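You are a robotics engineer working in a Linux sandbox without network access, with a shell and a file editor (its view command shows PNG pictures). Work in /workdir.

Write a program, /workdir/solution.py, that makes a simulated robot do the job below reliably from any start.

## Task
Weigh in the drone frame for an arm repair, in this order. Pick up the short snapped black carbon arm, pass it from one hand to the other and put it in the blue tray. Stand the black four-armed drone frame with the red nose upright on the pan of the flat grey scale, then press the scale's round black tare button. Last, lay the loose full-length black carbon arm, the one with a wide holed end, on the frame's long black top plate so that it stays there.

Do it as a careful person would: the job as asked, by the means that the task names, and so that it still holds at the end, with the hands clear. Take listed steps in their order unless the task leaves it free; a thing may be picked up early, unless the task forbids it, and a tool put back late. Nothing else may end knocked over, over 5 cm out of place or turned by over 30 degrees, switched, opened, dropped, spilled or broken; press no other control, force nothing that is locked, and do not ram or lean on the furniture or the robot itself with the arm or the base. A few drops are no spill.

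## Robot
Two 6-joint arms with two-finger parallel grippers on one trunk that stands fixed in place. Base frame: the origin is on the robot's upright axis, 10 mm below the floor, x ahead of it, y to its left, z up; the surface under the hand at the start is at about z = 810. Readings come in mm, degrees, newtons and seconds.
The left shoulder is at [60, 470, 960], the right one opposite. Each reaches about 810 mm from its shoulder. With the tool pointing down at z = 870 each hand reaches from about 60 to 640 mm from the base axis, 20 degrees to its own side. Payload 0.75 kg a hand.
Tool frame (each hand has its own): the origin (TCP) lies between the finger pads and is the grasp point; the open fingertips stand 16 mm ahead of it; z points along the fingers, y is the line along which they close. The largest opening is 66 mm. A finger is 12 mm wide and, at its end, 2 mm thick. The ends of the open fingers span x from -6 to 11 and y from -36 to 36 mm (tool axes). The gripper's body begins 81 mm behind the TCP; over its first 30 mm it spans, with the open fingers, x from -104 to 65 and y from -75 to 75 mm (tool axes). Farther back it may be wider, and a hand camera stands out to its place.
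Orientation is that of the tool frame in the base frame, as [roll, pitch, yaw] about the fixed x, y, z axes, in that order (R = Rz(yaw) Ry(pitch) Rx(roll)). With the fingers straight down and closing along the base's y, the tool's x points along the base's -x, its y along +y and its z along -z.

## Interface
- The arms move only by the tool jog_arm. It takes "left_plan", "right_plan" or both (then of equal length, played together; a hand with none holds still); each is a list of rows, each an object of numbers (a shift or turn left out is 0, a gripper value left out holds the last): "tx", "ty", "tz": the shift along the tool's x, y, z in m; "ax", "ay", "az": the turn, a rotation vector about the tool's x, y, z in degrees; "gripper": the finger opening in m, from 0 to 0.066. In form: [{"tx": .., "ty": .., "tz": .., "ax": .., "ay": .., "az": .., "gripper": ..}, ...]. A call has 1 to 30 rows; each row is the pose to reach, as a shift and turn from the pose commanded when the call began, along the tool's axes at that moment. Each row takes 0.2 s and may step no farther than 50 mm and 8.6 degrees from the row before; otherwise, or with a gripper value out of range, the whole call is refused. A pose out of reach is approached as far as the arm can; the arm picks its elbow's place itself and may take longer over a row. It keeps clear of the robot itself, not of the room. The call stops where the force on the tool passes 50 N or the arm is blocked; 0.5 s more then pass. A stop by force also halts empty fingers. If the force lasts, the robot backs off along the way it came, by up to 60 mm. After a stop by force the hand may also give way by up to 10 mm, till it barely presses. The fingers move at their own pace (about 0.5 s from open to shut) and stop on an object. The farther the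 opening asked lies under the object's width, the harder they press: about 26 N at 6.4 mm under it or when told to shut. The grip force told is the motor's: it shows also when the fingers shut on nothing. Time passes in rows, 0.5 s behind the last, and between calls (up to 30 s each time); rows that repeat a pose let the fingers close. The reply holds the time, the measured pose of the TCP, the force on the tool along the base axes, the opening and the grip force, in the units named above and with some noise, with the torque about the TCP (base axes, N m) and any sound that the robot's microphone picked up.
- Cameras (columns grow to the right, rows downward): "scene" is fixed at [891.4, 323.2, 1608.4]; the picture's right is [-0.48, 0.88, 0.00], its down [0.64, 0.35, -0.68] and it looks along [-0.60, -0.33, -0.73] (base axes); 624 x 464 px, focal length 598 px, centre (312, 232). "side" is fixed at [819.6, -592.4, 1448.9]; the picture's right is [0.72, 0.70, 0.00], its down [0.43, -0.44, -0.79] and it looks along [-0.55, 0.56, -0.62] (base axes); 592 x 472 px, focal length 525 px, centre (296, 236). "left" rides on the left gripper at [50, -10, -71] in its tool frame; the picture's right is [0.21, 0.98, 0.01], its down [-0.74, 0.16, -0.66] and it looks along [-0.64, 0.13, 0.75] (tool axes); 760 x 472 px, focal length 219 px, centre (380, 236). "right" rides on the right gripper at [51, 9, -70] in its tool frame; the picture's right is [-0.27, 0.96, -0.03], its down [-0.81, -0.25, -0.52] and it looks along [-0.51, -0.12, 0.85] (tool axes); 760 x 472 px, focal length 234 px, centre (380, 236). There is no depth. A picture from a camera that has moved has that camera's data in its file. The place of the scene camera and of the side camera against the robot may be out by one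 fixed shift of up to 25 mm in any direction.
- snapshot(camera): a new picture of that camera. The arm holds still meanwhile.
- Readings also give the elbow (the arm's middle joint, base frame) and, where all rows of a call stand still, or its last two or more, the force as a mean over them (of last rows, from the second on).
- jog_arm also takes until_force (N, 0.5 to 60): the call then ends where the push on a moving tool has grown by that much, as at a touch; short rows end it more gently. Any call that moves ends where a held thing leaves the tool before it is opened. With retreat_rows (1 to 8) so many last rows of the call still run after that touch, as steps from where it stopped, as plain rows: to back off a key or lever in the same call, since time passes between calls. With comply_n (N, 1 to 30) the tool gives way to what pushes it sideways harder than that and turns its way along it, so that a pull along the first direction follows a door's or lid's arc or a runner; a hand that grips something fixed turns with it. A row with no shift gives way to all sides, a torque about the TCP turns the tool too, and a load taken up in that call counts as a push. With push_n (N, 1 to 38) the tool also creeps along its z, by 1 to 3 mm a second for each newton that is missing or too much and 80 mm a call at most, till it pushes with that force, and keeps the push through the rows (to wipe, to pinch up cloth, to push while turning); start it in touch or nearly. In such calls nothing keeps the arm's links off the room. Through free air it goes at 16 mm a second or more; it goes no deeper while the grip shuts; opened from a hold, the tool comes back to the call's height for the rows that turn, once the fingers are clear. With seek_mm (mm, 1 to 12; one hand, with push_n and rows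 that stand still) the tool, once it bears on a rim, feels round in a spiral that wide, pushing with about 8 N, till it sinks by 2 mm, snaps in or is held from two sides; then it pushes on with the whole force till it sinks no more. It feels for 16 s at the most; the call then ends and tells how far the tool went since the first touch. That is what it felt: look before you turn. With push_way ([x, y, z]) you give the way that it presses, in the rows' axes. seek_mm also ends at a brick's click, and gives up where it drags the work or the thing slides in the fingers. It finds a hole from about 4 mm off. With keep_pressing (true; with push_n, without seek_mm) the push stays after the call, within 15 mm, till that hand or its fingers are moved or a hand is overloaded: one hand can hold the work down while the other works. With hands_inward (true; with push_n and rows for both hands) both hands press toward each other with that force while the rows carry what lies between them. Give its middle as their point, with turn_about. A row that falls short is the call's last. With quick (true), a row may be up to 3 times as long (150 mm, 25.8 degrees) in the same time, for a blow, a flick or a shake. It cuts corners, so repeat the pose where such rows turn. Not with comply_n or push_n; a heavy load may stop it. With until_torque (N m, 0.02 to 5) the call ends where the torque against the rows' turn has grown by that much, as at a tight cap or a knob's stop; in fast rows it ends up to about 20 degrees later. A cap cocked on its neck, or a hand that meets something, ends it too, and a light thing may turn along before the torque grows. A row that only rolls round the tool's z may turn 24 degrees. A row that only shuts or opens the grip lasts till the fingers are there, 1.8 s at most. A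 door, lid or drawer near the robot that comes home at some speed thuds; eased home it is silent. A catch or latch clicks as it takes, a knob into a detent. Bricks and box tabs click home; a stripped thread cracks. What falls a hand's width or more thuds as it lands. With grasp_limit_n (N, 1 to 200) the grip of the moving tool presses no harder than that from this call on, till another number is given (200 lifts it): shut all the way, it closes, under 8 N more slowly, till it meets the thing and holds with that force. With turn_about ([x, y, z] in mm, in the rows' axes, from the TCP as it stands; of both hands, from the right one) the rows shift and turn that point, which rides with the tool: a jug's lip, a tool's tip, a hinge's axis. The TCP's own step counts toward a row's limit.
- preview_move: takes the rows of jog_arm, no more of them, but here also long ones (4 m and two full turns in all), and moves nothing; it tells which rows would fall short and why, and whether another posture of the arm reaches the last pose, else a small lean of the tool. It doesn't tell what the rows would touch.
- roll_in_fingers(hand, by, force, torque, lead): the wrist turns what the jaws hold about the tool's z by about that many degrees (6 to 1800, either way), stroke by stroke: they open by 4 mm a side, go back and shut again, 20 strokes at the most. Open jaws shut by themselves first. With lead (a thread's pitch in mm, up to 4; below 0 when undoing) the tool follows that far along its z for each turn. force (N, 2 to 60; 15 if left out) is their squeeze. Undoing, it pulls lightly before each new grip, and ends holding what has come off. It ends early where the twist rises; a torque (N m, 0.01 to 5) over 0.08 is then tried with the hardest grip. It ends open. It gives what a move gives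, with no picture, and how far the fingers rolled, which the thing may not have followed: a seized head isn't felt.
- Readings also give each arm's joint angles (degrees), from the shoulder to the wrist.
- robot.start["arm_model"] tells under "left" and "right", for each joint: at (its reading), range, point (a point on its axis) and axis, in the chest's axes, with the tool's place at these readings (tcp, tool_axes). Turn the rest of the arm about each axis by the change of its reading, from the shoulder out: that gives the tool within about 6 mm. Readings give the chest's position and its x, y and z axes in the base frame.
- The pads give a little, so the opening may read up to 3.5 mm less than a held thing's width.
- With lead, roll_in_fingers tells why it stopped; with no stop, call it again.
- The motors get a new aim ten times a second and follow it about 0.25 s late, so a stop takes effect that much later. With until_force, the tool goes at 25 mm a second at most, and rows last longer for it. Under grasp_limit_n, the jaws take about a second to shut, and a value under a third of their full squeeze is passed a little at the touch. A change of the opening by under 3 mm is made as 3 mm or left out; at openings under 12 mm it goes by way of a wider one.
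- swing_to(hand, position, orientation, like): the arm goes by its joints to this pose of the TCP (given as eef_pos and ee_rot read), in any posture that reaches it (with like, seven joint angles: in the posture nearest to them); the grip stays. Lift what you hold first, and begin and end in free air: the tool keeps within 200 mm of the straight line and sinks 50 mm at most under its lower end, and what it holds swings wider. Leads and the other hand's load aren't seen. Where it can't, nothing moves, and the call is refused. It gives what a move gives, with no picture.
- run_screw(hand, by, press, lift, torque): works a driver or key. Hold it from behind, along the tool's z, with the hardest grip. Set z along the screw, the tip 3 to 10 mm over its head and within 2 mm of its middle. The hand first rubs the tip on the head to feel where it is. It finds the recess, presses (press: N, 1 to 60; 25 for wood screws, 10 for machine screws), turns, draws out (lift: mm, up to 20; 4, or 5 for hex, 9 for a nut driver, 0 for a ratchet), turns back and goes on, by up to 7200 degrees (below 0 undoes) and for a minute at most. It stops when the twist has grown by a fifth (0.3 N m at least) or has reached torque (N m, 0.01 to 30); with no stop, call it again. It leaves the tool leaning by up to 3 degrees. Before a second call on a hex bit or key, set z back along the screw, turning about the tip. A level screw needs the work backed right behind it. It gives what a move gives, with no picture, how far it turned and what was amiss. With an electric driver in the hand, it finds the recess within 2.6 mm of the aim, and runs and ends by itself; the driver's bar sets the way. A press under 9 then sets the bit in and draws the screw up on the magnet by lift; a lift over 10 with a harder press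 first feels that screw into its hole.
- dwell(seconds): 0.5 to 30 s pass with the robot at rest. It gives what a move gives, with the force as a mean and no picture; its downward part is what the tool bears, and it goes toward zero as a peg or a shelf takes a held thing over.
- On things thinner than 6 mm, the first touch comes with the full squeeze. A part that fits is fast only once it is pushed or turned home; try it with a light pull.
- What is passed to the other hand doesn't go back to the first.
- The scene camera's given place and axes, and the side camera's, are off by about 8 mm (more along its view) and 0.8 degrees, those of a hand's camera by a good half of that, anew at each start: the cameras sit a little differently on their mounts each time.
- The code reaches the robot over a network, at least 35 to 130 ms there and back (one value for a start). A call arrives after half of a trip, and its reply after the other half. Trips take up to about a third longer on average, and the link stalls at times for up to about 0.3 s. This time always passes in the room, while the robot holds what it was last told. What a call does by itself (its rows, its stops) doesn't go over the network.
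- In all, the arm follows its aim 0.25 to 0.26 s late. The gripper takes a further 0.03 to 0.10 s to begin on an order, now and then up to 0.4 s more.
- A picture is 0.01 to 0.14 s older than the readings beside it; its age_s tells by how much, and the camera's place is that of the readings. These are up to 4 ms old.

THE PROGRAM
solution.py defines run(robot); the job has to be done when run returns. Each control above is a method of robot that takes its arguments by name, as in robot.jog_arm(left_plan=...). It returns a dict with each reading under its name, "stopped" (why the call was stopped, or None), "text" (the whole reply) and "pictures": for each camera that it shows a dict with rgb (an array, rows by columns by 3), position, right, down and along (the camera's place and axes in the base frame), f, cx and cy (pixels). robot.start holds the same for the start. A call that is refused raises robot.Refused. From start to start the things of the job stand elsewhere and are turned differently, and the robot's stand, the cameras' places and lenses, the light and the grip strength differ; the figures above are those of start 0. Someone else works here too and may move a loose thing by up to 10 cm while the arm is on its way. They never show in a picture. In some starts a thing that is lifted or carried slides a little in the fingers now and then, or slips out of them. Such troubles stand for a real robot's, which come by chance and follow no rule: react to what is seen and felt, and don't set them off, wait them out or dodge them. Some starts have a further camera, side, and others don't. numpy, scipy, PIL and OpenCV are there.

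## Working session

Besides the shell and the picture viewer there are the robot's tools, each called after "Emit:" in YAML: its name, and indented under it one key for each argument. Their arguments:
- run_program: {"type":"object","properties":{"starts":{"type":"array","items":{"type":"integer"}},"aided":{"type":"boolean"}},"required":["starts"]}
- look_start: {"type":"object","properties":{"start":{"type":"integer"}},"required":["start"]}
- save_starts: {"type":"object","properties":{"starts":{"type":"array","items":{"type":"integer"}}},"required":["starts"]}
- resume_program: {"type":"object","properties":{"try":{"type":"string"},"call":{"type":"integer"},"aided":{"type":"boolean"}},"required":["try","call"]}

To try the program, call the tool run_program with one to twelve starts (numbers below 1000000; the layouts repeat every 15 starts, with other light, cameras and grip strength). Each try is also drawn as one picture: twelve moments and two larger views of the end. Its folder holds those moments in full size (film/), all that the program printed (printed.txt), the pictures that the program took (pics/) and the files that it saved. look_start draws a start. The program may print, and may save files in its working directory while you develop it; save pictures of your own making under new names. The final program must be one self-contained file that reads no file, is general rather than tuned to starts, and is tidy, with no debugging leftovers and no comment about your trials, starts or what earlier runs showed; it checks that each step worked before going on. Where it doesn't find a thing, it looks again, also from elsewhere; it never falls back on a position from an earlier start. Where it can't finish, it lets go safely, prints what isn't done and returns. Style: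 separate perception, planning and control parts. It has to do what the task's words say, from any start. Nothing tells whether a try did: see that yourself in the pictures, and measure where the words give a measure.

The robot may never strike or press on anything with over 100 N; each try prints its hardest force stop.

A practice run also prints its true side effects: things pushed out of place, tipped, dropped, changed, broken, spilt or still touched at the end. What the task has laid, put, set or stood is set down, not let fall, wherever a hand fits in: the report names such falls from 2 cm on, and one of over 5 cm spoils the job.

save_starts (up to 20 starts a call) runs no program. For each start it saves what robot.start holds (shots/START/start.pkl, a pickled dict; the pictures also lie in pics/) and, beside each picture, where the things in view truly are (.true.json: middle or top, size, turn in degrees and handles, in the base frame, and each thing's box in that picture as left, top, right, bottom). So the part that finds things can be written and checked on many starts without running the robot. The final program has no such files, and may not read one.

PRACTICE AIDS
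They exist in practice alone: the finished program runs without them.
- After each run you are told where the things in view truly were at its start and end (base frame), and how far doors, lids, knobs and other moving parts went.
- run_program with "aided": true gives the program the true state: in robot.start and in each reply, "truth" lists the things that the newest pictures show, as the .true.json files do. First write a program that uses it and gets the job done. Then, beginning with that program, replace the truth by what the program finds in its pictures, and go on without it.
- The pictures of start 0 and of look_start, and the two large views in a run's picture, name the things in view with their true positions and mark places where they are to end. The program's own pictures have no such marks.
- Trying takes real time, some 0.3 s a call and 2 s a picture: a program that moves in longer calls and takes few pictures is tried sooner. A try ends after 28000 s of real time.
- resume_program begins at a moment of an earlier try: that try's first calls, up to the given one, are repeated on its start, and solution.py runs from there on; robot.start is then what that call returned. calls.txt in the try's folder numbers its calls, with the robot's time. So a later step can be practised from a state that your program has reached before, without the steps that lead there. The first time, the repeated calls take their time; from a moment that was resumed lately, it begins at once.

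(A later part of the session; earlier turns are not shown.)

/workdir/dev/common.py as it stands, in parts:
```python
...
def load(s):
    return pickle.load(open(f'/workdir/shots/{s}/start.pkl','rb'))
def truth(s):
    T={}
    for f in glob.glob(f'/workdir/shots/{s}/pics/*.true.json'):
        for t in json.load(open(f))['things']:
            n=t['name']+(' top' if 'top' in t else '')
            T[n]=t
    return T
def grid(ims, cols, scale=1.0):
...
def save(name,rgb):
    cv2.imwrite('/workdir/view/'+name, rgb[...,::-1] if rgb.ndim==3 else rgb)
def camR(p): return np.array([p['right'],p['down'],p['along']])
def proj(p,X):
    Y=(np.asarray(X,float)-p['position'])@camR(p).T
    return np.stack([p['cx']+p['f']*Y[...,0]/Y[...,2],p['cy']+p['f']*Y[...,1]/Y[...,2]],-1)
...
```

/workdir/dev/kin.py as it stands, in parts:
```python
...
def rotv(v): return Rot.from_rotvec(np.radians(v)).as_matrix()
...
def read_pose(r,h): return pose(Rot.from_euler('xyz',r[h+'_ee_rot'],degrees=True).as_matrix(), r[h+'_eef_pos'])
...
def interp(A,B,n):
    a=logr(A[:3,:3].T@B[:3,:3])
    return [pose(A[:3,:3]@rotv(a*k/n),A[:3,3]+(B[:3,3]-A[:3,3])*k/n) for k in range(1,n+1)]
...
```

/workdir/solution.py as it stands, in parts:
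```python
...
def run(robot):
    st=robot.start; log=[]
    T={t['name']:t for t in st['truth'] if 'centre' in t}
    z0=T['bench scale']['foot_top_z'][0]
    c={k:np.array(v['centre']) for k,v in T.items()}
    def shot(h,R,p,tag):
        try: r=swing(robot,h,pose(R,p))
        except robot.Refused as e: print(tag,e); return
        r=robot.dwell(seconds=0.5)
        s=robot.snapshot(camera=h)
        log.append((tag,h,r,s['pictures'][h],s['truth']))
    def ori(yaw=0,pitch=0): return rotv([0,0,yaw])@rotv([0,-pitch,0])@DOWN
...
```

View /workdir/view/a.png

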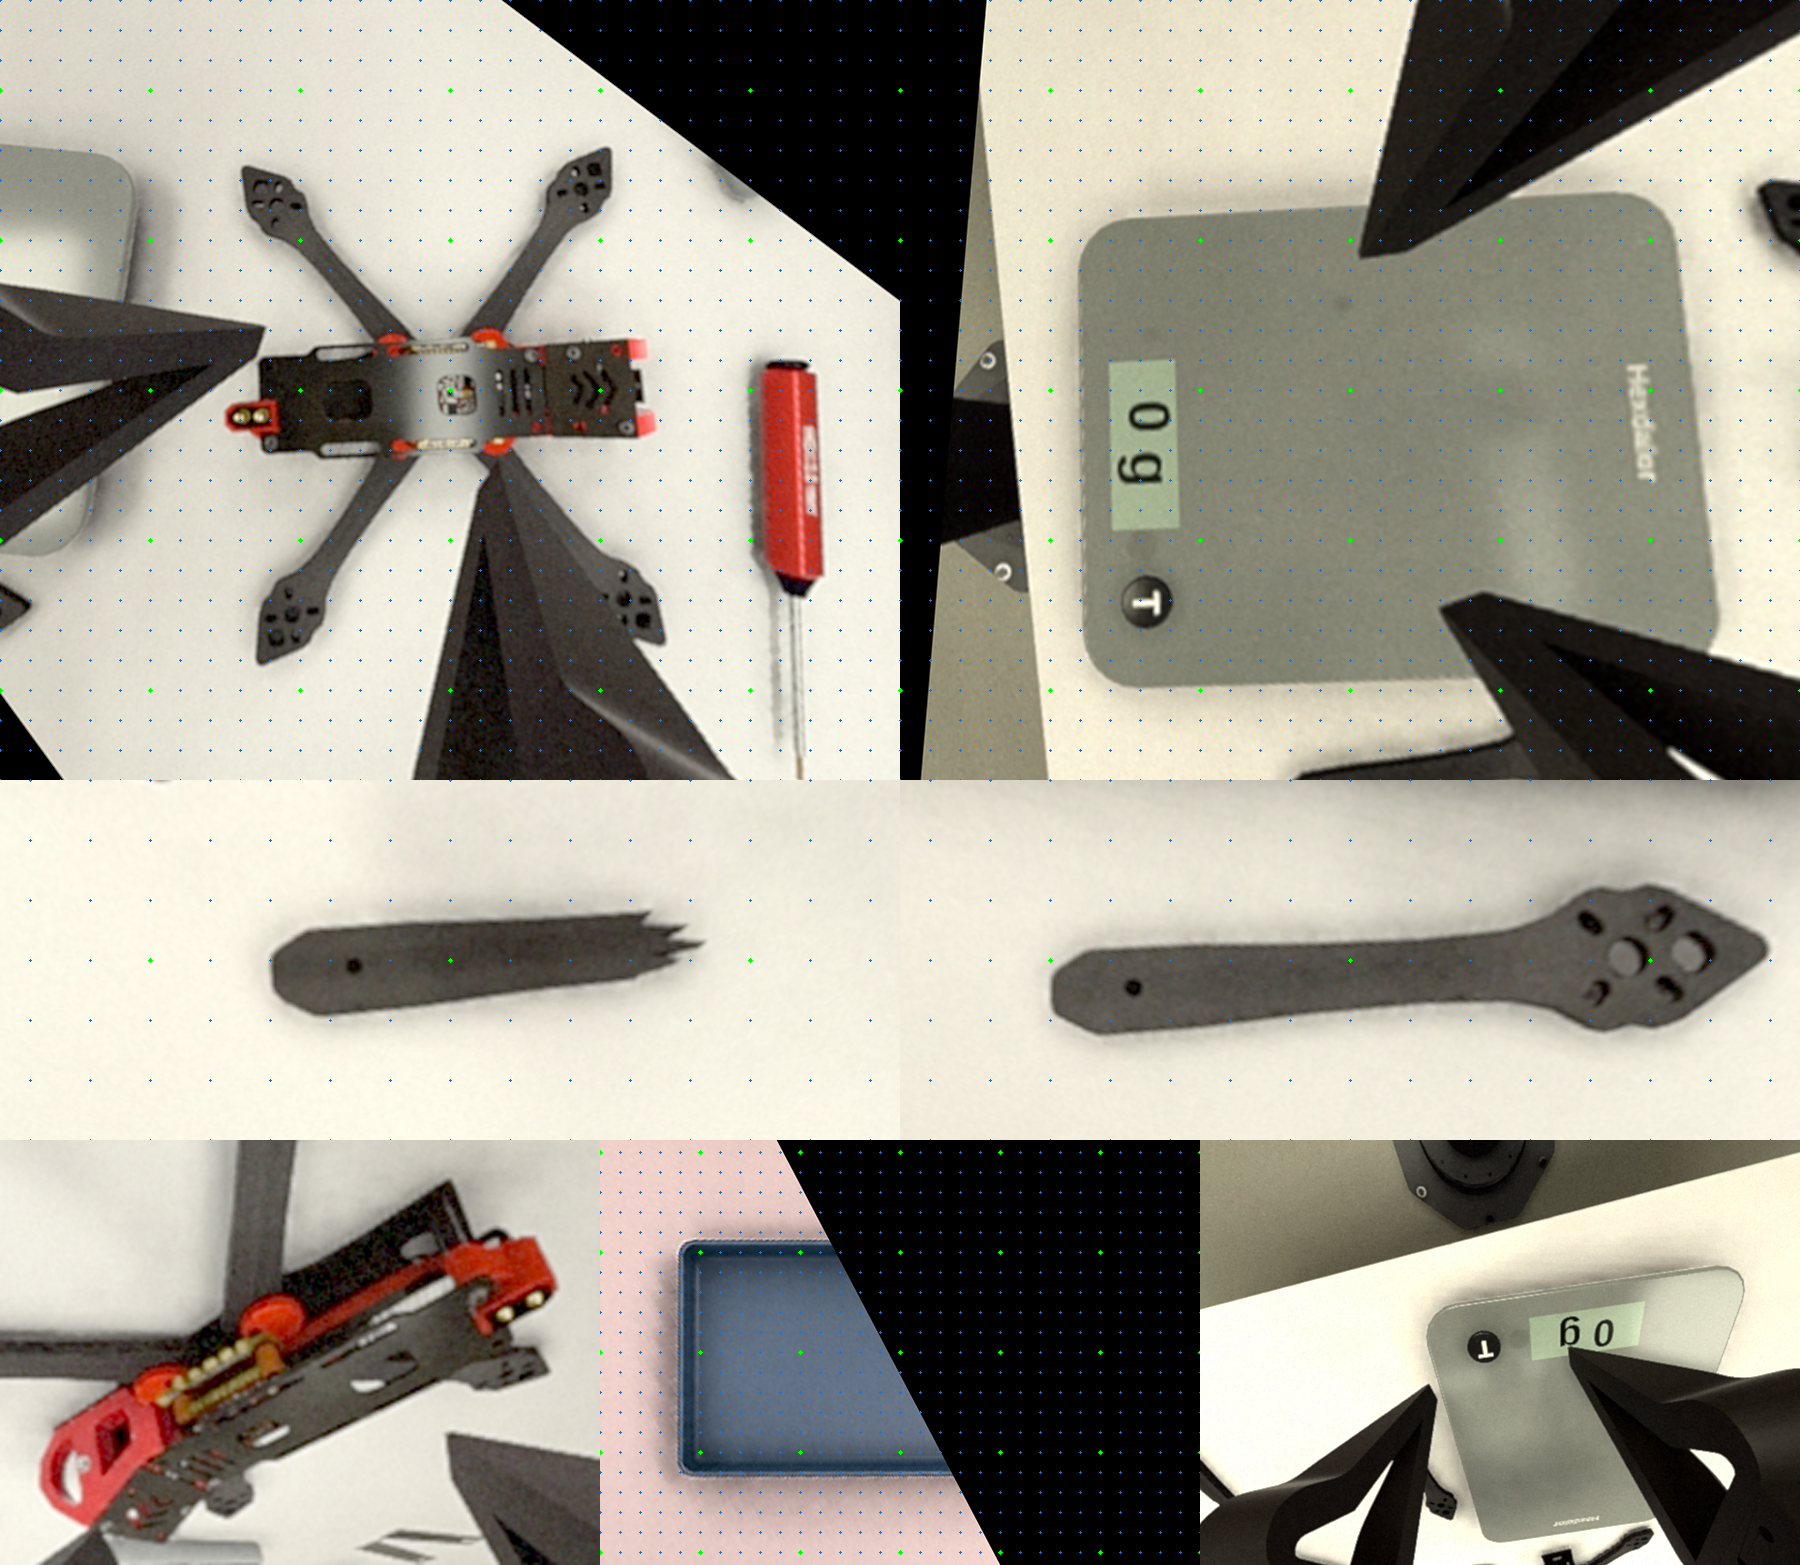

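```bash
cd /workdir/dev; python3 -c "
from kin import *
from common import *
ims=[]
for s,h in [(0,'right'),(5,'right'),(6,'right'),(1,'left'),(7,'left'),(9,'left')]:
    st=load(s); p=st['pictures'][h]; T=read_pose(st,h)
    im=(255*(p['rgb']/255.)**0.45).astype(np.uint8)
    c=proj(p,T[:3,3]); x0=int(c[0])-150;y0=int(c[1])-60;k=3
    im=cv2.resize(im[y0:y0+130,x0:x0+300],None,fx=k,fy=k,interpolation=cv2.INTER_CUBIC)
    for y in [-33,33]:
        for x,z in [(-6,16),(0,16),(6,16),(0,0)]:
            u=(proj(p,T[:3,:3]@[x,y,z]+T[:3,3])-[x0,y0])*k
            cv2.circle(im,(int(u[0]),int(u[1])),3,(255,0,0),-1)
    ims.append(im)
save('a.png',grid(ims,2))
"
```

```text
(no output)
```

View /workdir/view/a.png

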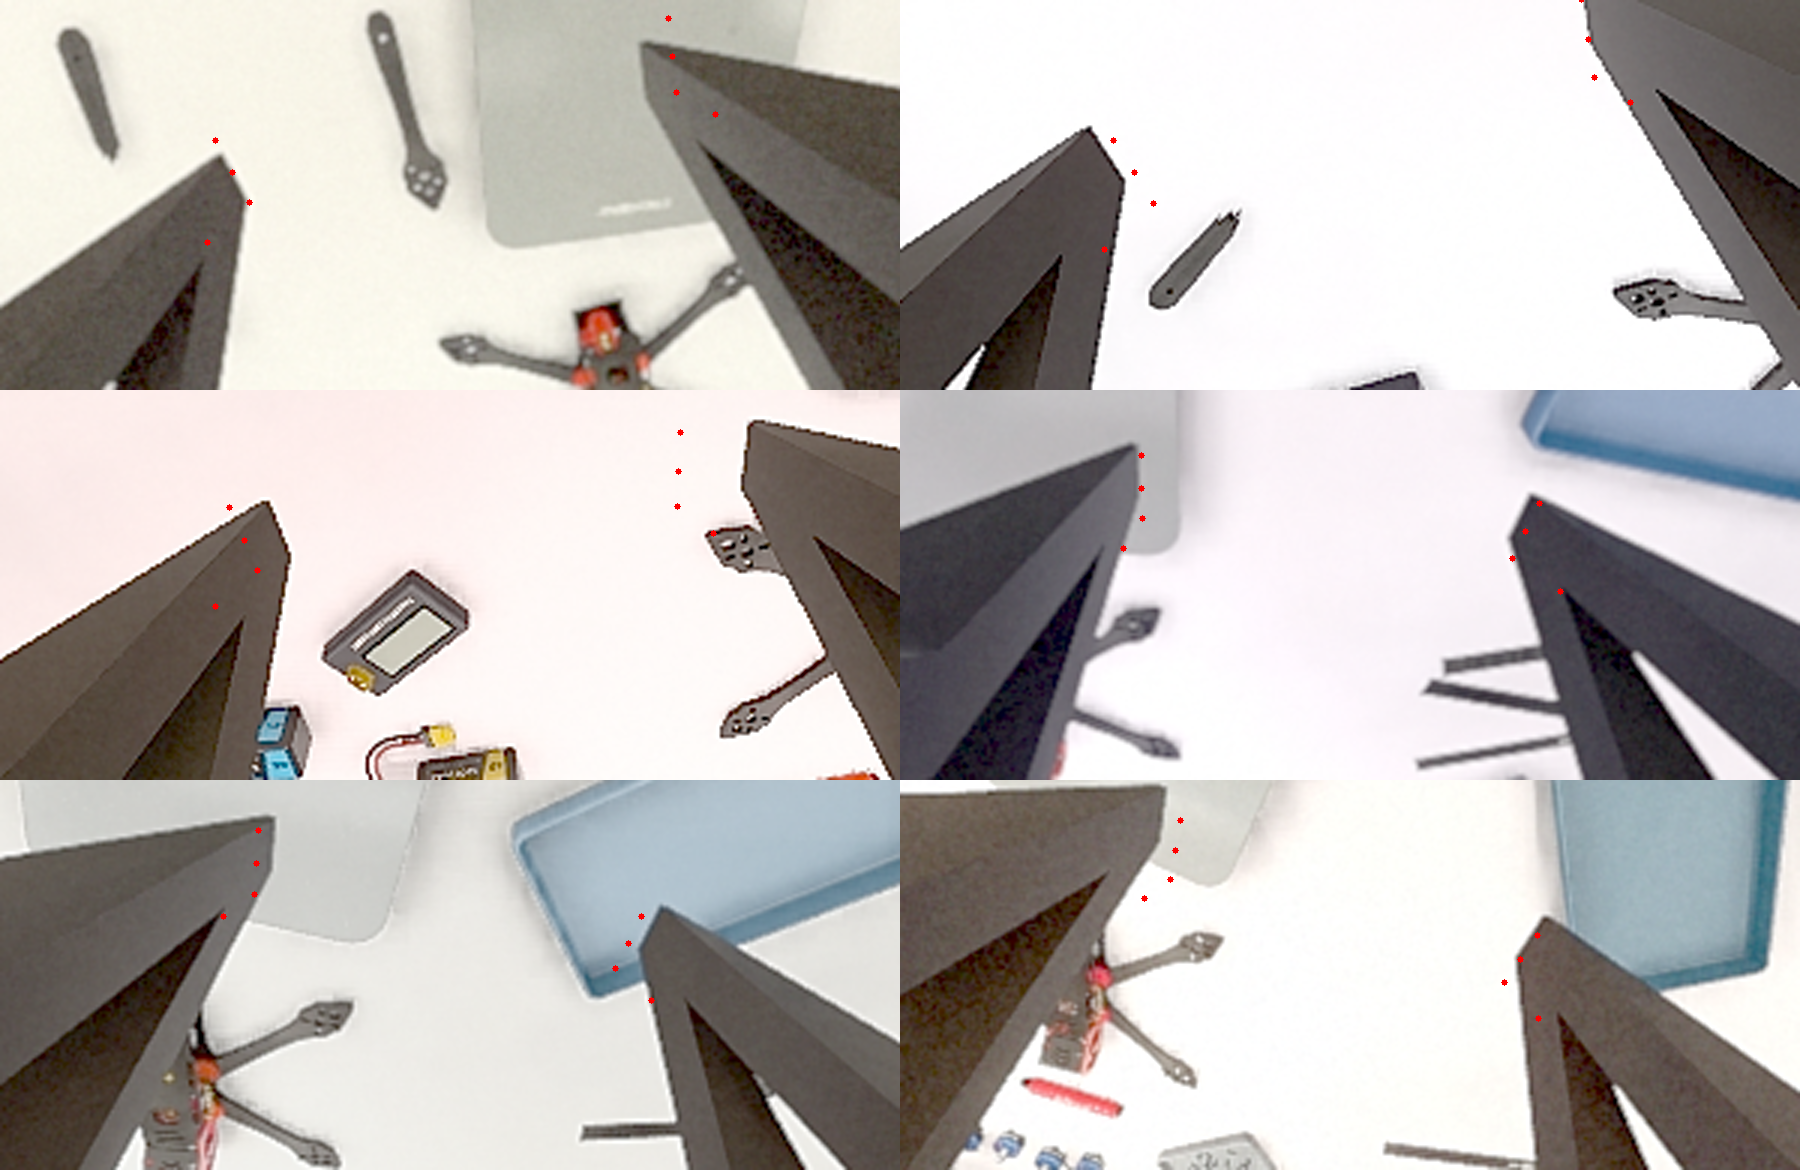

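Emit:
save_starts:
  starts: [20,21,22,23,24,25,26,27,28,29,1030,1031,20032,20033,300034,300035,777036,777037,999038,999039]

```text
shots/20: start.pkl, pics/000_scene.true.json, pics/000_right.true.json, pics/000_left.true.json, pics/000_side.true.json
shots/21: start.pkl, pics/000_scene.true.json, pics/000_right.true.json, pics/000_left.true.json, pics/000_side.true.json
shots/22: start.pkl, pics/000_scene.true.json, pics/000_right.true.json, pics/000_left.true.json, pics/000_side.true.json
shots/23: start.pkl, pics/000_scene.true.json, pics/000_right.true.json, pics/000_left.true.json, pics/000_side.true.json
shots/24: start.pkl, pics/000_scene.true.json, pics/000_right.true.json, pics/000_left.true.json, pics/000_side.true.json
shots/25: start.pkl, pics/000_scene.true.json, pics/000_right.true.json, pics/000_left.true.json, pics/000_side.true.json
shots/26: start.pkl, pics/000_scene.true.json, pics/000_right.true.json, pics/000_left.true.json, pics/000_side.true.json
shots/27: start.pkl, pics/000_scene.true.json, pics/000_right.true.json, pics/000_left.true.json, pics/000_side.true.json
shots/28: start.pkl, pics/000_scene.true.json, pics/000_right.true.json, pics/000_left.true.json, pics/000_side.true.json
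shots/29: start.pkl, pics/000_scene.true.json, pics/000_right.true.json, pics/000_left.true.json, pics/000_side.true.json
shots/1030: start.pkl, pics/000_scene.true.json, pics/000_right.true.json, pics/000_left.true.json, pics/000_side.true.json
shots/1031: start.pkl, pics/000_scene.true.json, pics/000_right.true.json, pics/000_left.true.json, pics/000_side.true.json
shots/20032: start.pkl, pics/000_scene.true.json, pics/000_right.true.json, pics/000_left.true.json, pics/000_side.true.json
shots/20033: start.pkl, pics/000_scene.true.json, pics/000_right.true.json, pics/000_left.true.json, pics/000_side.true.json
shots/300034: start.pkl, pics/000_scene.true.json, pics/000_right.true.json, pics/000_left.true.json, pics/000_side.true.json
shots/300035: start.pkl, pics/000_scene.true.json, pics/000_right.true.json, pics/000_left.true.json, pics/000_side.true.json
shots/777036: start.pkl, pics/000_scene.true.json, pics/000_right.true.json, pics/000_left.true.json, pics/000_side.true.json
shots/777037: start.pkl, pics/000_scene.true.json, pics/000_right.true.json, pics/000_left.true.json, pics/000_side.true.json
shots/999038: start.pkl, pics/000_scene.true.json, pics/000_right.true.json, pics/000_left.true.json, pics/000_side.true.json
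shots/999039: start.pkl, pics/000_scene.true.json, pics/000_right.true.json, pics/000_left.true.json, pics/000_side.true.json
```

```bash
cd /workdir/dev; mkdir -p parts; cat > fingerfit.py <<'E'
from kin import *
from common import *
import os
from scipy.optimize import least_squares
from scipy import ndimage
S=sorted(int(x) for x in os.listdir('../shots'))
sizes=set()
for s in S:
    T=truth(s); sizes.add(tuple(tuple(T[n]['size']) for n in ['snapped carbon arm','spare carbon arm','drone frame','bench scale','parts tray'] if n in T))
print(sizes)
g0=np.array([-4,5,1.2,-22,25,14,0,0,0,0.])
def verts(g,sg,gap=66):
    x1,x2,t,x3,x4,T,dy,dy2,dx4,dz=g
    v=[(x1,dy,16+dz),(x2,dy,16-dz),(x1,t,16+dz),(x2,t,16-dz),(x3,dy2,-24),(x4,dy2,-24),(x3,T,-24),(x4+dx4,T,-24)]
    v=np.array(v,float); v[:,1]=sg*(v[:,1]+gap/2); return v
D=[]
for s in S:
    st=load(s)
    for h in ['left','right']:
        p=st['pictures'][h]; T=read_pose(st,h)
        R=camR(p)@T[:3,:3]; c=T[:3,:3].T@(p['position']-T[:3,3])
        D.append(dict(R=R,c=c,f=p['f'],g=cv2.GaussianBlur(p['rgb'].mean(2).astype(np.float32),(0,0),0.7),d=np.zeros(6),s=s,h=h))
def pr(d,X,dd):
    Y=((X-d['c'])@d['R'].T-dd[:3])@rotv(dd[3:]); return Y[...,:2]/Y[...,2:]*d['f']+[379.5,235.5]
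def samples(d,g,dd):
    out=[]
    for sg in (-1,1):
        uv=pr(d,verts(g,sg),dd); hull=cv2.convexHull(uv.astype(np.float32),returnPoints=False).ravel(); cen=uv.mean(0)
        for a,b in zip(hull,np.roll(hull,-1)):
            if a>3 and b>3: continue
            L=np.linalg.norm(uv[a]-uv[b])
            if L<6: continue
            t=(uv[b]-uv[a])/L; n=np.array([t[1],-t[0]]); n*=np.sign(n@(uv[a]-cen))
            for w in np.linspace(0.15 if L<30 else 0.03,0.85 if L<30 else 0.97,8 if L<30 else 14): out.append((sg,a,b,w,*n))
    return np.array(out)
def pts(sm,g):
    V=np.array([verts(g,-1),verts(g,1)]); k=(sm[:,0]>0).astype(int); w=sm[:,3:4]
    return V[k,sm[:,1].astype(int)]*(1-w)+V[k,sm[:,2].astype(int)]*w
def smp(im,uv): return ndimage.map_coordinates(im,[uv[...,1],uv[...,0]],order=1,mode='nearest')
def meas(d,g,L):
    sm=samples(d,g,d['d']); uv=pr(d,pts(sm,g),d['d']); n=sm[:,4:]; t=np.arange(-L,L+.1,.25)
    gr=smp(d['g'],uv[:,None]+n[:,None]*(t[:,None]+.75))-smp(d['g'],uv[:,None]+n[:,None]*(t[:,None]-.75))
    k=gr.argmax(1); ok=(gr.max(1)>15)&(k>0)&(k<len(t)-1)
    d['sm']=sm[ok]; d['uv']=(uv+n*t[k][:,None])[ok]
def res(d,g,dd): return np.r_[((pr(d,pts(d['sm'],g),dd)-d['uv'])*d['sm'][:,4:]).sum(1)/0.5,dd/[2.5,2.5,5,.3,.3,.3]]
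g=g0
for d in D:
    sm=samples(d,g,d['d']); X=pts(sm,g); best=-1e9
    for dx in np.arange(-7,7.1,1):
        for dy in np.arange(-7,7.1,1):
            for dz in np.arange(-14,14.1,2):
                dd=np.array([dx,dy,dz,0,0,0]); Y=(X-d['c'])@d['R'].T-dd[:3]; uv=Y[:,:2]/Y[:,2:]*d['f']+[379.5,235.5]
                sc=np.clip(smp(d['g'],uv+3*sm[:,4:])-smp(d['g'],uv-3*sm[:,4:]),-50,50)@(X[:,2]+30)
                if sc>best: best=sc; d['d']=dd
for it,L in enumerate([10,8,6,4,3,3,2,2]):
    H=0;b=0
    for d in D:
        meas(d,g,L); d['d']=least_squares(lambda x:res(d,g,x),d['d'],loss='soft_l1',f_scale=2).x
        r=res(d,g,d['d']); w=1/np.sqrt(1+(r/2)**2); w[-6:]=1
        Jg=np.array([(res(d,g+1e-3*e,d['d'])-r)/1e-3 for e in np.eye(len(g))]).T*w[:,None]
        Jd=np.array([(res(d,g,d['d']+1e-3*e)-r)/1e-3 for e in np.eye(6)]).T*w[:,None]
        P=np.eye(len(r))-Jd@np.linalg.pinv(Jd); H=H+Jg.T@P@Jg; b=b+Jg.T@P@(r*w); d['J']=(Jg,Jd,r*w)
    dg=-np.linalg.solve(H+0.1*np.eye(len(g)),b); g=g+dg
    for d in D: Jg,Jd,r=d['J']; d['d']=d['d']-np.linalg.pinv(Jd)@(r+Jg@dg)
    print(it,g,np.mean([np.median(abs(res(d,g,d['d'])[:-6]))*.5 for d in D]),np.mean([len(d['sm']) for d in D]))
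print(np.sqrt(np.diag(np.linalg.inv(H+0.01*np.eye(len(g))))))
A=np.array([d['d'] for d in D]); print(A.mean(0),A.std(0),abs(A).max(0)); print([len(d['sm']) for d in D])
pickle.dump((g,[(d['s'],d['h'],d['d']) for d in D]),open('finger.pkl','wb'))
E
time python3 fingerfit.py
```

```text
{((77.0, 15.0, 5.0), (125.0, 26.0, 5.0), (49.0, 157.0, 35.0), (170.0, 220.0, 18.0)), ((77.0, 15.0, 5.0), (125.0, 26.0, 5.0), (49.0, 157.0, 35.0), (170.0, 220.0, 18.0), (210.0, 120.0, 22.0))}
0 [  2.8    8.78  -6.34 -10.31  24.32 -10.56  -6.49  -7.81   2.58  -0.12] 2.5983626796414065 53.5125
1 [  2.99   8.97  -4.91 -13.64  22.18  -8.31  -5.22  -1.12   3.28  -0.01] 0.639085659535314 50.9
2 [  2.27   9.05  -2.64 -15.81  20.5   -5.03  -2.54   6.52   3.87  -0.  ] 0.6501107756826798 53.7625
3 [  1.41   8.92  -0.55 -20.03  18.34  -1.66  -0.13  13.98   4.55   0.03] 0.36557069291650934 53.5125
4 [  0.95   8.79  -0.19 -20.94  17.44  -0.92   0.62  16.59   4.59   0.01] 0.1682347654887716 52.7375
5 [  0.72   8.59  -0.14 -20.9   17.02  -0.72   1.21  17.7    4.35   0.01] 0.14978641874220971 53.4625
6 [  0.35   8.34  -0.09 -21.05  16.62  -0.51   1.93  18.8    4.27   0.01] 0.1233878492330182 50.925
7 [  0.19   8.42  -0.07 -20.49  16.73  -0.58   1.71  18.49   3.79   0.02] 0.11109245331473198 51.075
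[0.34 0.33 0.19 0.43 0.34 0.21 0.24 0.34 0.11 0.04]
[-0.62 -0.06  0.94  0.01  0.01 -0.03] [2.84 2.94 5.7  0.25 0.19 0.35] [ 7.47  9.23 14.77  0.62  0.9   1.17]
[52, 50, 50, 41, 51, 51, 52, 49, 50, 53, 53, 51, 53, 51, 52, 56, 46, 53, 54, 55, 47, 54, 50, 53, 51, 54, 50, 51, 51, 49, 53, 51, 54, 49, 51, 53, 51, 52, 53, 53, 50, 49, 50, 50, 49, 54, 50, 53, 50, 53, 49, 52, 49, 54, 51, 52, 55, 48, 50, 52, 38, 58, 48, 50, 50, 53, 50, 52, 51, 52, 51, 51, 50, 54, 46, 52, 49, 51, 56, 51]
real	0m12.402s
user	0m12.165s
sys	0m0.296s
```

```bash
cd /workdir/dev; sed -i 's/^g0=.*/g0=np.array([0,8.4,1.7,-20.5,20.5,18.5,0,0,-3,0.])/; s/\[2.5,2.5,5,.3,.3,.3\]/[2.8,2.8,5.6,.4,.4,.4]/; s/\[10,8,6,4,3,3,2,2\]/[6,4,3,3,2,2,2,2]/' fingerfit.py; time python3 fingerfit.py | tail -5 | cut -c1-200; python3 -c "
from kin import *
from common import *
g,D=pickle.load(open('finger.pkl','rb'))
# space carving of the fingers from all calibrated pictures
xs=np.arange(-45,50,1.);ys=np.arange(25,80,1.);zs=np.arange(-75,20,1.)
X=np.stack(np.meshgrid(xs,ys,zs,indexing='ij'),-1).reshape(-1,3).astype(np.float32)
free=np.zeros(len(X));seen=np.zeros(len(X))
for s,h,dd in D[:50]:
    st=load(s);p=st['pictures'][h]; T=read_pose(st,h)
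    R=camR(p)@T[:3,:3]; c=T[:3,:3].T@(p['position']-T[:3,3]); gr=p['rgb'].mean(2)
    for sg in (1,-1):
        Y=((X*[1,sg,1]-c)@R.T-dd[:3])@rotv(dd[3:]); uv=(Y[:,:2]/np.maximum(Y[:,2:],1e-3)*p['f']+[380,236])
        ok=(Y[:,2]>1)&(uv[:,0]>=0)&(uv[:,0]<760)&(uv[:,1]>=0)&(uv[:,1]<472); u=uv[ok].astype(int)
        seen[ok]+=1; free[ok]+=gr[u[:,1],u[:,0]]>110
occ=((free<=2)&(seen>20)).reshape(len(xs),len(ys),len(zs))
for z in [15,12,8,4,0,-8,-16,-24,-32,-40,-48,-56,-64]:
    o=occ[:,:,int(z+75)]
    if o.any(): print(z,'inner face x',xs[o[:,10]][[0,-1]] if o[:,10].any() else None,'all x',xs[o.any(1)][[0,-1]],'y',ys[o.any(0)][[0,-1]])
"
```

```text
6 [ -0.03   8.38   2.05 -19.54  19.56  18.64   0.02   1.34  -2.81   0.04] 0.10615943316967198 52.625
7 [ -0.08   8.49   1.74 -19.09  19.37  18.18   0.02   1.41  -2.46   0.03] 0.11388477488556115 53.0
[0.38 0.37 0.27 0.47 0.43 0.38 0.21 0.24 0.23 0.04]
[-0.64 -0.02  0.94  0.01 -0.02 -0.04] [2.77 2.91 5.51 0.29 0.26 0.3 ] [ 7.47  9.29 14.32  0.67  1.15  0.9 ]
[53, 52, 53, 52, 52, 52, 50, 55, 50, 51, 54, 54, 53, 52, 53, 59, 47, 56, 54, 52, 52, 52, 52, 54, 52, 53, 53, 55, 55, 54, 56, 53, 54, 54, 52, 51, 54, 54, 52, 57, 51, 52, 55, 53, 51, 54, 52, 55, 52, 53,
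15 inner face x [-3.  8.] all x [-45.   8.] y [33. 79.]
12 inner face x [-4.  9.] all x [-45.   9.] y [33. 79.]
8 inner face x [-5. 10.] all x [-45.  11.] y [32. 79.]
4 inner face x [-5. 11.] all x [-45.  12.] y [32. 79.]
0 inner face x [-6. 12.] all x [-45.  13.] y [31. 79.]
-8 inner face x [-8. 15.] all x [-45.  16.] y [30. 79.]
-16 inner face x [-7. 17.] all x [-45.  18.] y [29. 79.]
-24 inner face x [-8. 20.] all x [-45.  21.] y [28. 79.]
-32 inner face x [-7. 22.] all x [-45.  23.] y [28. 79.]
-40 inner face x [-7. 24.] all x [-45.  25.] y [26. 79.]
-48 inner face x [-8. 28.] all x [-45.  28.] y [26. 79.]
-56 inner face x [-7. 32.] all x [-45.  33.] y [25. 79.]
-64 inner face x [ 0. 29.] all x [-45.  33.] y [26. 79.]
real	0m12.011s
user	0m12.128s
sys	0m0.072s
```

```bash
cd /workdir/dev; cat > parts/10_geometry.py <<'E'
# ======================================================================
# Geometry (millimetres and degrees; poses are 4 x 4 matrices)
# ======================================================================

def rotation(vector):
    return cv2.Rodrigues(np.radians(np.asarray(vector, float)))[0]


def rotation_vector(matrix):
    return np.degrees(Rotation.from_matrix(matrix).as_rotvec())


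def pose(axes=None, place=(0, 0, 0)):
    result = np.eye(4)
    if axes is not None:
        result[:3, :3] = axes
    result[:3, 3] = place
    return result


def flat_pose(x, y, z, yaw):
    return pose(rotation([0, 0, yaw]), [x, y, z])


def small_motion(values):
    """The pose of three shifts and a rotation vector."""
    return pose(rotation(values[3:6]), values[:3])


def inverse(frame):
    return pose(frame[:3, :3].T, -frame[:3, :3].T @ frame[:3, 3])


def apply(frame, points):
    return np.asarray(points, float) @ frame[:3, :3].T + frame[:3, 3]


def shifted(frame, shift):
    return pose(frame[:3, :3], frame[:3, 3] + shift)


def raised(frame, height):
    return shifted(frame, [0, 0, height])


def heading(vector):
    return float(np.degrees(np.arctan2(vector[1], vector[0])))


def yaw_of(frame):
    return heading(frame[:2, 0])


def wrapped(angle):
    return (angle + 180.0) % 360.0 - 180.0


def unit(vectors):
    return vectors / np.maximum(np.linalg.norm(vectors, axis=-1, keepdims=True), 1e-9)


def separation(a, b):
    """Distance and angle between two poses."""
    return (float(np.linalg.norm(a[:3, 3] - b[:3, 3])),
            float(np.linalg.norm(rotation_vector(a[:3, :3].T @ b[:3, :3]))))


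def between(a, b, share):
    turn = rotation_vector(a[:3, :3].T @ b[:3, :3])
    return pose(a[:3, :3] @ rotation(turn * share), a[:3, 3] + share * (b[:3, 3] - a[:3, 3]))


def mirrored(half):
    """A counter-clockwise outline from its half at y >= 0, given along growing x."""
    half = np.array(half, float)
    return np.vstack([half * [1, -1], half[::-1]])


def rounded_box(length, width, radius=0.01, middle=(0, 0)):
    corners = []
    for quarter, signs in enumerate([(1, 1), (-1, 1), (-1, -1), (1, -1)]):
        angles = np.radians(90 * quarter + np.linspace(0, 90, 7 if radius > 1 else 2))
        centre = np.array(signs) * [length / 2 - radius, width / 2 - radius]
        corners.append(centre + radius * np.column_stack([np.cos(angles), np.sin(angles)]))
    return np.vstack(corners) + middle


def at_height(outline, z):
    return np.column_stack([outline, np.broadcast_to(z, len(outline))])


def placed(outline, x, y, yaw):
    return apply(flat_pose(x, y, 0, yaw), at_height(outline, 0.0))[:, :2]


def along_outline(outline, step):
    """Evenly spaced points of a counter-clockwise outline, and their outward normals."""
    ring = np.vstack([outline, outline[:1]])
    run = np.r_[0, np.cumsum(np.linalg.norm(np.diff(ring, axis=0), axis=1))]
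    count = max(8, round(run[-1] / step))

    def at(offset):
        stations = ((np.arange(count) + 0.5) * run[-1] / count + offset) % run[-1]
        return np.column_stack([np.interp(stations, run, ring[:, k]) for k in (0, 1)])

    tangents = unit(at(1.0) - at(-1.0))
    return at(0.0), np.column_stack([tangents[:, 1], -tangents[:, 0]])


E
cat > proto.py <<'E'
import numpy as np, cv2
from scipy.spatial.transform import Rotation
from scipy import ndimage
from scipy.optimize import least_squares
exec(open('/workdir/dev/parts/10_geometry.py').read())
SPARE=mirrored([(0,3.3),(7.5,7.5),(35,6.5),(62,5.6),(79,6.3),(87,8.5),(93,12),(96,12.7),(100,12),(104,12.7),(108,11.7),(123.5,2.5),(125,0.5)])-[62.5,0]
SNAP=mirrored([(0,3.3),(7.5,7.5),(35,6.5),(66,5.6),(72,3.2),(75,0.5)])-[38.5,0]
class Part:
    def __init__(s,o,lo,hi,step=3,pol=1):
        s.o=o;s.lo=lo;s.hi=hi;s.pol=pol; s.p,s.n=along_outline(o,step)
SH=dict(snapped=[Part(SNAP,0,5)],spare=[Part(SPARE,0,5)],
 scale=[Part(rounded_box(220,170,20),15,18,8)],
 tray=[Part(rounded_box(210,120,8),0,22,8)],
 drone=[Part(placed(SPARE,x,y,a),4,9,4) for x,y,a in [(-35.5,56.8,128),(-35.5,-56.8,-128),(53.1,56.8,52),(53.1,-56.8,-52)]]+[Part(rounded_box(160,56),0,36,pol=0),Part(rounded_box(50,44,middle=(62,0)),0,48,pol=0)])
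class Pic:
    def __init__(s,p):
        s.rgb=p['rgb'];s.g=cv2.GaussianBlur(p['rgb'].mean(2).astype(np.float32),(0,0),0.7);s.f=p['f'];s.c=np.array([p['cx'],p['cy']])-.5
        U,_,V=np.linalg.svd(np.array([p['right'],p['down'],p['along']]).T); s.T=pose(U@V,p['position']); s.block=np.zeros(s.g.shape,np.uint8)
    def pr(s,Y): return Y[...,:2]/np.maximum(Y[...,2:],1)*s.f+s.c
def smp(im,uv,order=1): return ndimage.map_coordinates(im,[uv[...,1],uv[...,0]],order=order,mode='nearest')
def draw(pic,part,M,mask):
    a=pic.pr(apply(M,at_height(part.o,part.lo)));b=pic.pr(apply(M,at_height(part.o,part.hi)))
    a=np.clip(a,-1e4,1e4).round().astype(np.int32);b=np.clip(b,-1e4,1e4).round().astype(np.int32)
    cv2.fillPoly(mask,[a],1);cv2.fillPoly(mask,[b],1)
    for q in np.stack([a,b,np.roll(b,1,0),np.roll(a,1,0)],1): cv2.fillConvexPoly(mask,q,1)
def contour(pic,parts,M):
    eye=inverse(M)[:3,3]; mask=pic.block.copy(); P=[];N=[];Pol=[];K=[]
    for pt in parts:
        if pt.pol==0: draw(pic,pt,M,mask)
    for k,pt in enumerate(parts):
        if pt.pol==0: continue
        X=at_height(pt.p,np.where(((eye[:2]-pt.p)*pt.n).sum(1)>0,pt.lo,pt.hi)); uv=pic.pr(apply(M,X))
        t=unit(pic.pr(apply(M,X+at_height(pt.n[:,::-1]*[-1,1],0)*.1))-uv); n=np.c_[-t[:,1],t[:,0]]
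        ok=(apply(M,X)[:,2]>20)&(uv>4).all(1)&(uv<np.array(pic.g.shape[::-1])-5).all(1)&(smp(mask,uv,0)==0)
        P.append(X[ok]);N.append(n[ok]*pt.pol);K.append(np.c_[np.full(ok.sum(),k),np.nonzero(ok)[0]])
    return np.vstack(P),np.vstack(N),np.vstack(K)
def edges(pic,uv,n,L):
    t=np.arange(-L,L+.1,.2)
    gr=smp(pic.g,uv[:,None]+n[:,None]*(t[:,None]+.75))-smp(pic.g,uv[:,None]+n[:,None]*(t[:,None]-.75))
    k=gr.argmax(1); ok=(gr.max(1)>8)&(k>0)&(k<len(t)-1)
    return uv+n*t[k][:,None],ok
FING=np.array([(-3,-2,18),(10,-2,18),(-3,4,18),(10,4,18),(-30,-2,-50),(32,-2,-50),(-30,32,-50),(32,32,-50),(-30,-2,-90),(-30,45,-90)],float)
def block_fingers(pic,Mct,gap):
    for sg in(1,-1):
        uv=pic.pr(apply(Mct,(FING+[0,gap/2,0])*[1,sg,1]))
        cv2.fillConvexPoly(pic.block,cv2.convexHull(np.clip(uv,-1e4,1e4).astype(np.int32)),1)
def truth_poses(things):
    out={}
    for t in things:
        k={'snapped carbon arm':('snapped',0),'spare carbon arm':('spare',0),'drone frame':('drone',90),'bench scale':('scale',90),'parts tray':('tray',0)}.get(t['name'])
        if k and 'centre' in t: out[k[0]]=flat_pose(*t['centre'][:2],t['foot_top_z'][0],t['yaw']+k[1])
    return out
E
cat > t1.py <<'E'
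from proto import *
from common import grid,save,pickle
from kin import read_pose
st,log=pickle.load(open('../runs/004_start0/log.pkl','rb'))
g,D=pickle.load(open('finger.pkl','rb')); DD={(s,h):d for s,h,d in D}
W=truth_poses(st['truth']); ims=[]
for tag,h,r,p,_ in log:
    pic=Pic(p); Tt=read_pose(r,h); mount=inverse(Tt)@pic.T@small_motion(DD[(0,h)])
    block_fingers(pic,inverse(mount),66)
    def cam(x): return pose(rotation(x[3:])@Tt[:3,:3],Tt[:3,3]+x[:3])@mount
    def cont(x):
        P=[];N=[]
        for k in W:
            X,n,_=contour(pic,SH[k],inverse(cam(x))@W[k]); P.append(apply(W[k],X));N.append(n)
        return np.vstack(P),np.vstack(N)
    X,n=cont(np.zeros(6)); gb=cv2.GaussianBlur(pic.g,(0,0),2); rng=np.random.default_rng(0)
    def sc(x): uv=pic.pr(apply(inverse(cam(x)),X)); return np.clip(smp(gb,uv+2*n)-smp(gb,uv-2*n),-30,30).mean()
    x=np.zeros(6)
    for s in [1,.5,.25,.12]:
        c=x+rng.normal(size=(800,6))*s*[5,5,5,2.5,2.5,2.5]; c[0]=x; x=c[np.argmax([sc(k) for k in c])]
    for L in [8,6,4,3,2,2]:
        X,n=cont(x); uv,ok=edges(pic,pic.pr(apply(inverse(cam(x)),X)),n,L); X,n,uv=X[ok],n[ok],uv[ok]
        f=least_squares(lambda x:np.r_[((pic.pr(apply(inverse(cam(x)),X))-uv)*n).sum(1),x/10],x,loss='soft_l1'); x=f.x
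    print(f'{tag:14s}',np.round(r[h+'_joint angles']),'err',np.round(x,1),'rot in tool',np.round(Tt[:3,:3].T@x[3:],1),len(X),round(np.median(abs(f.fun)),2))
    im=pic.rgb.copy(); im[pic.block>0,2]=120
    for u in pic.pr(apply(inverse(cam(x)),cont(x)[0])): cv2.circle(im,(int(u[0]+.5),int(u[1]+.5)),1,(0,255,0),-1)
    ims.append(im)
save('a.png',grid(ims[::2][:9],3,0.8))
E
python3 t1.py
```

```text
snap_hi        [19.  7.  0. 91.  0. 82. 19.] err [-1.4  2.5  1.5  5.8 -1.4 -2.4] rot in tool [-5.8 -1.4  2.4] 202 0.39
snap_lo        [ 22.   9.   0. 118.   0.  54.  22.] err [-0.9  3.3  1.9  4.6 -1.6 -4.4] rot in tool [-4.7 -1.6  4.4] 108 0.4
snap_lo90      [ 29.   8.   0. 121.  -0.  53. -61.] err [-2.3  4.5  2.7  4.7 -0.6 -4.2] rot in tool [ 0.5 -4.8  4.1] 198 0.46
spare_hi90     [ 43.  27.   0.  66.  -0.  88. -47.] err [-5.5  4.8  4.6  5.8  1.2 -2.2] rot in tool [-1.3 -5.8  2.1] 371 0.42
spare_lo90     [ 41.  29.   0.  84.  -0.  67. -49.] err [-4.   5.   3.9  5.5  0.8 -3.6] rot in tool [-0.8 -5.5  3.5] 239 0.54
spare_lo       [ 30.  46.   0.  54.  12. 103.  30.] err [-2.1  3.8  2.6  5.5 -0.5 -3.3] rot in tool [-6.4 -0.5  0.6] 229 0.39
spare_-60      [34. 28.  0. 68.  0. 87. 94.] err [-3.4  3.1  4.1  5.6 -0.1 -2.5] rot in tool [-2.8  4.9  2.3] 251 0.41
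scale_lo       [ 44.  54.   0.  29.  11. 108.  46.] err [-3.8  4.9  4.5  5.3  0.3 -2. ] rot in tool [-5.6  0.4  0.5] 314 0.58
button         [52. 29.  0. 87.  0. 66. 52.] err [-6.   6.3  5.   5.4  0.9 -3.8] rot in tool [-5.5  1.1  3.7] 249 0.55
drone_lo       [ 37.  53.   0.  40. -23.  61.  43.] err [-4.  -1.7  2.3  5.8  0.4 -1.5] rot in tool [-4.   0.5  4.5] 159 0.64
drone_rear     [ 42.  40.   0.  73. -38.  45.  64.] err [-5.9 -3.9  0.6  6.3  0.7 -1.7] rot in tool [-4.   0.8  5.2] 131 0.33
drone_side     [ 19.  51.   0.  47.  30.  62. -60.] err [ 5.2 -4.4 11.7  4.6  0.  -3.4] rot in tool [ 0.5 -4.4  3.7] 145 0.64
drone_flip_hi  [ 32.  31.   0.  61.  -1.  61. 152.] err [-3.1 -0.5  8.4  5.  -0.3 -2.3] rot in tool [0.9 3.7 4. ] 337 0.43
drone_flip     [ 32.  39.   0.  59.  -1.  54. 152.] err [-1.  -3.1  7.9  5.3  0.2 -2.9] rot in tool [1.1 3.6 4.7] 258 0.4
drone_flip_lo  [ 31.  49.   0.  48.  -1.  54. 152.] err [-1.  -4.2  7.7  5.5  0.1 -2.8] rot in tool [1.2 3.8 4.8] 181 0.4
tray_hi        [22. 32.  0. 51.  0. 98. 22.] err [ 2.5  0.5  4.1 -0.3  1.2 -1.1] rot in tool [0.3 1.2 1.1] 97 0.38
tray_60        [ 35.  31.   0.  63.  -0.  89. -25.] err [-0.6 -1.4  4.1 -0.   1.1 -0.3] rot in tool [1.  0.5 0.4] 184 0.36
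scale_l        [57. 47.  0. 32. -4. 72.  7.] err [ 1.7  2.5  0.   0.4  0.8 -0.8] rot in tool [0.6 0.8 0.6] 371 0.21
drone_l        [ 47.  47.   0.  38. -19.  62.  31.] err [ 2.8  3.1  0.   0.6  1.2 -0.5] rot in tool [0.2 1.3 0.5] 158 0.24
```

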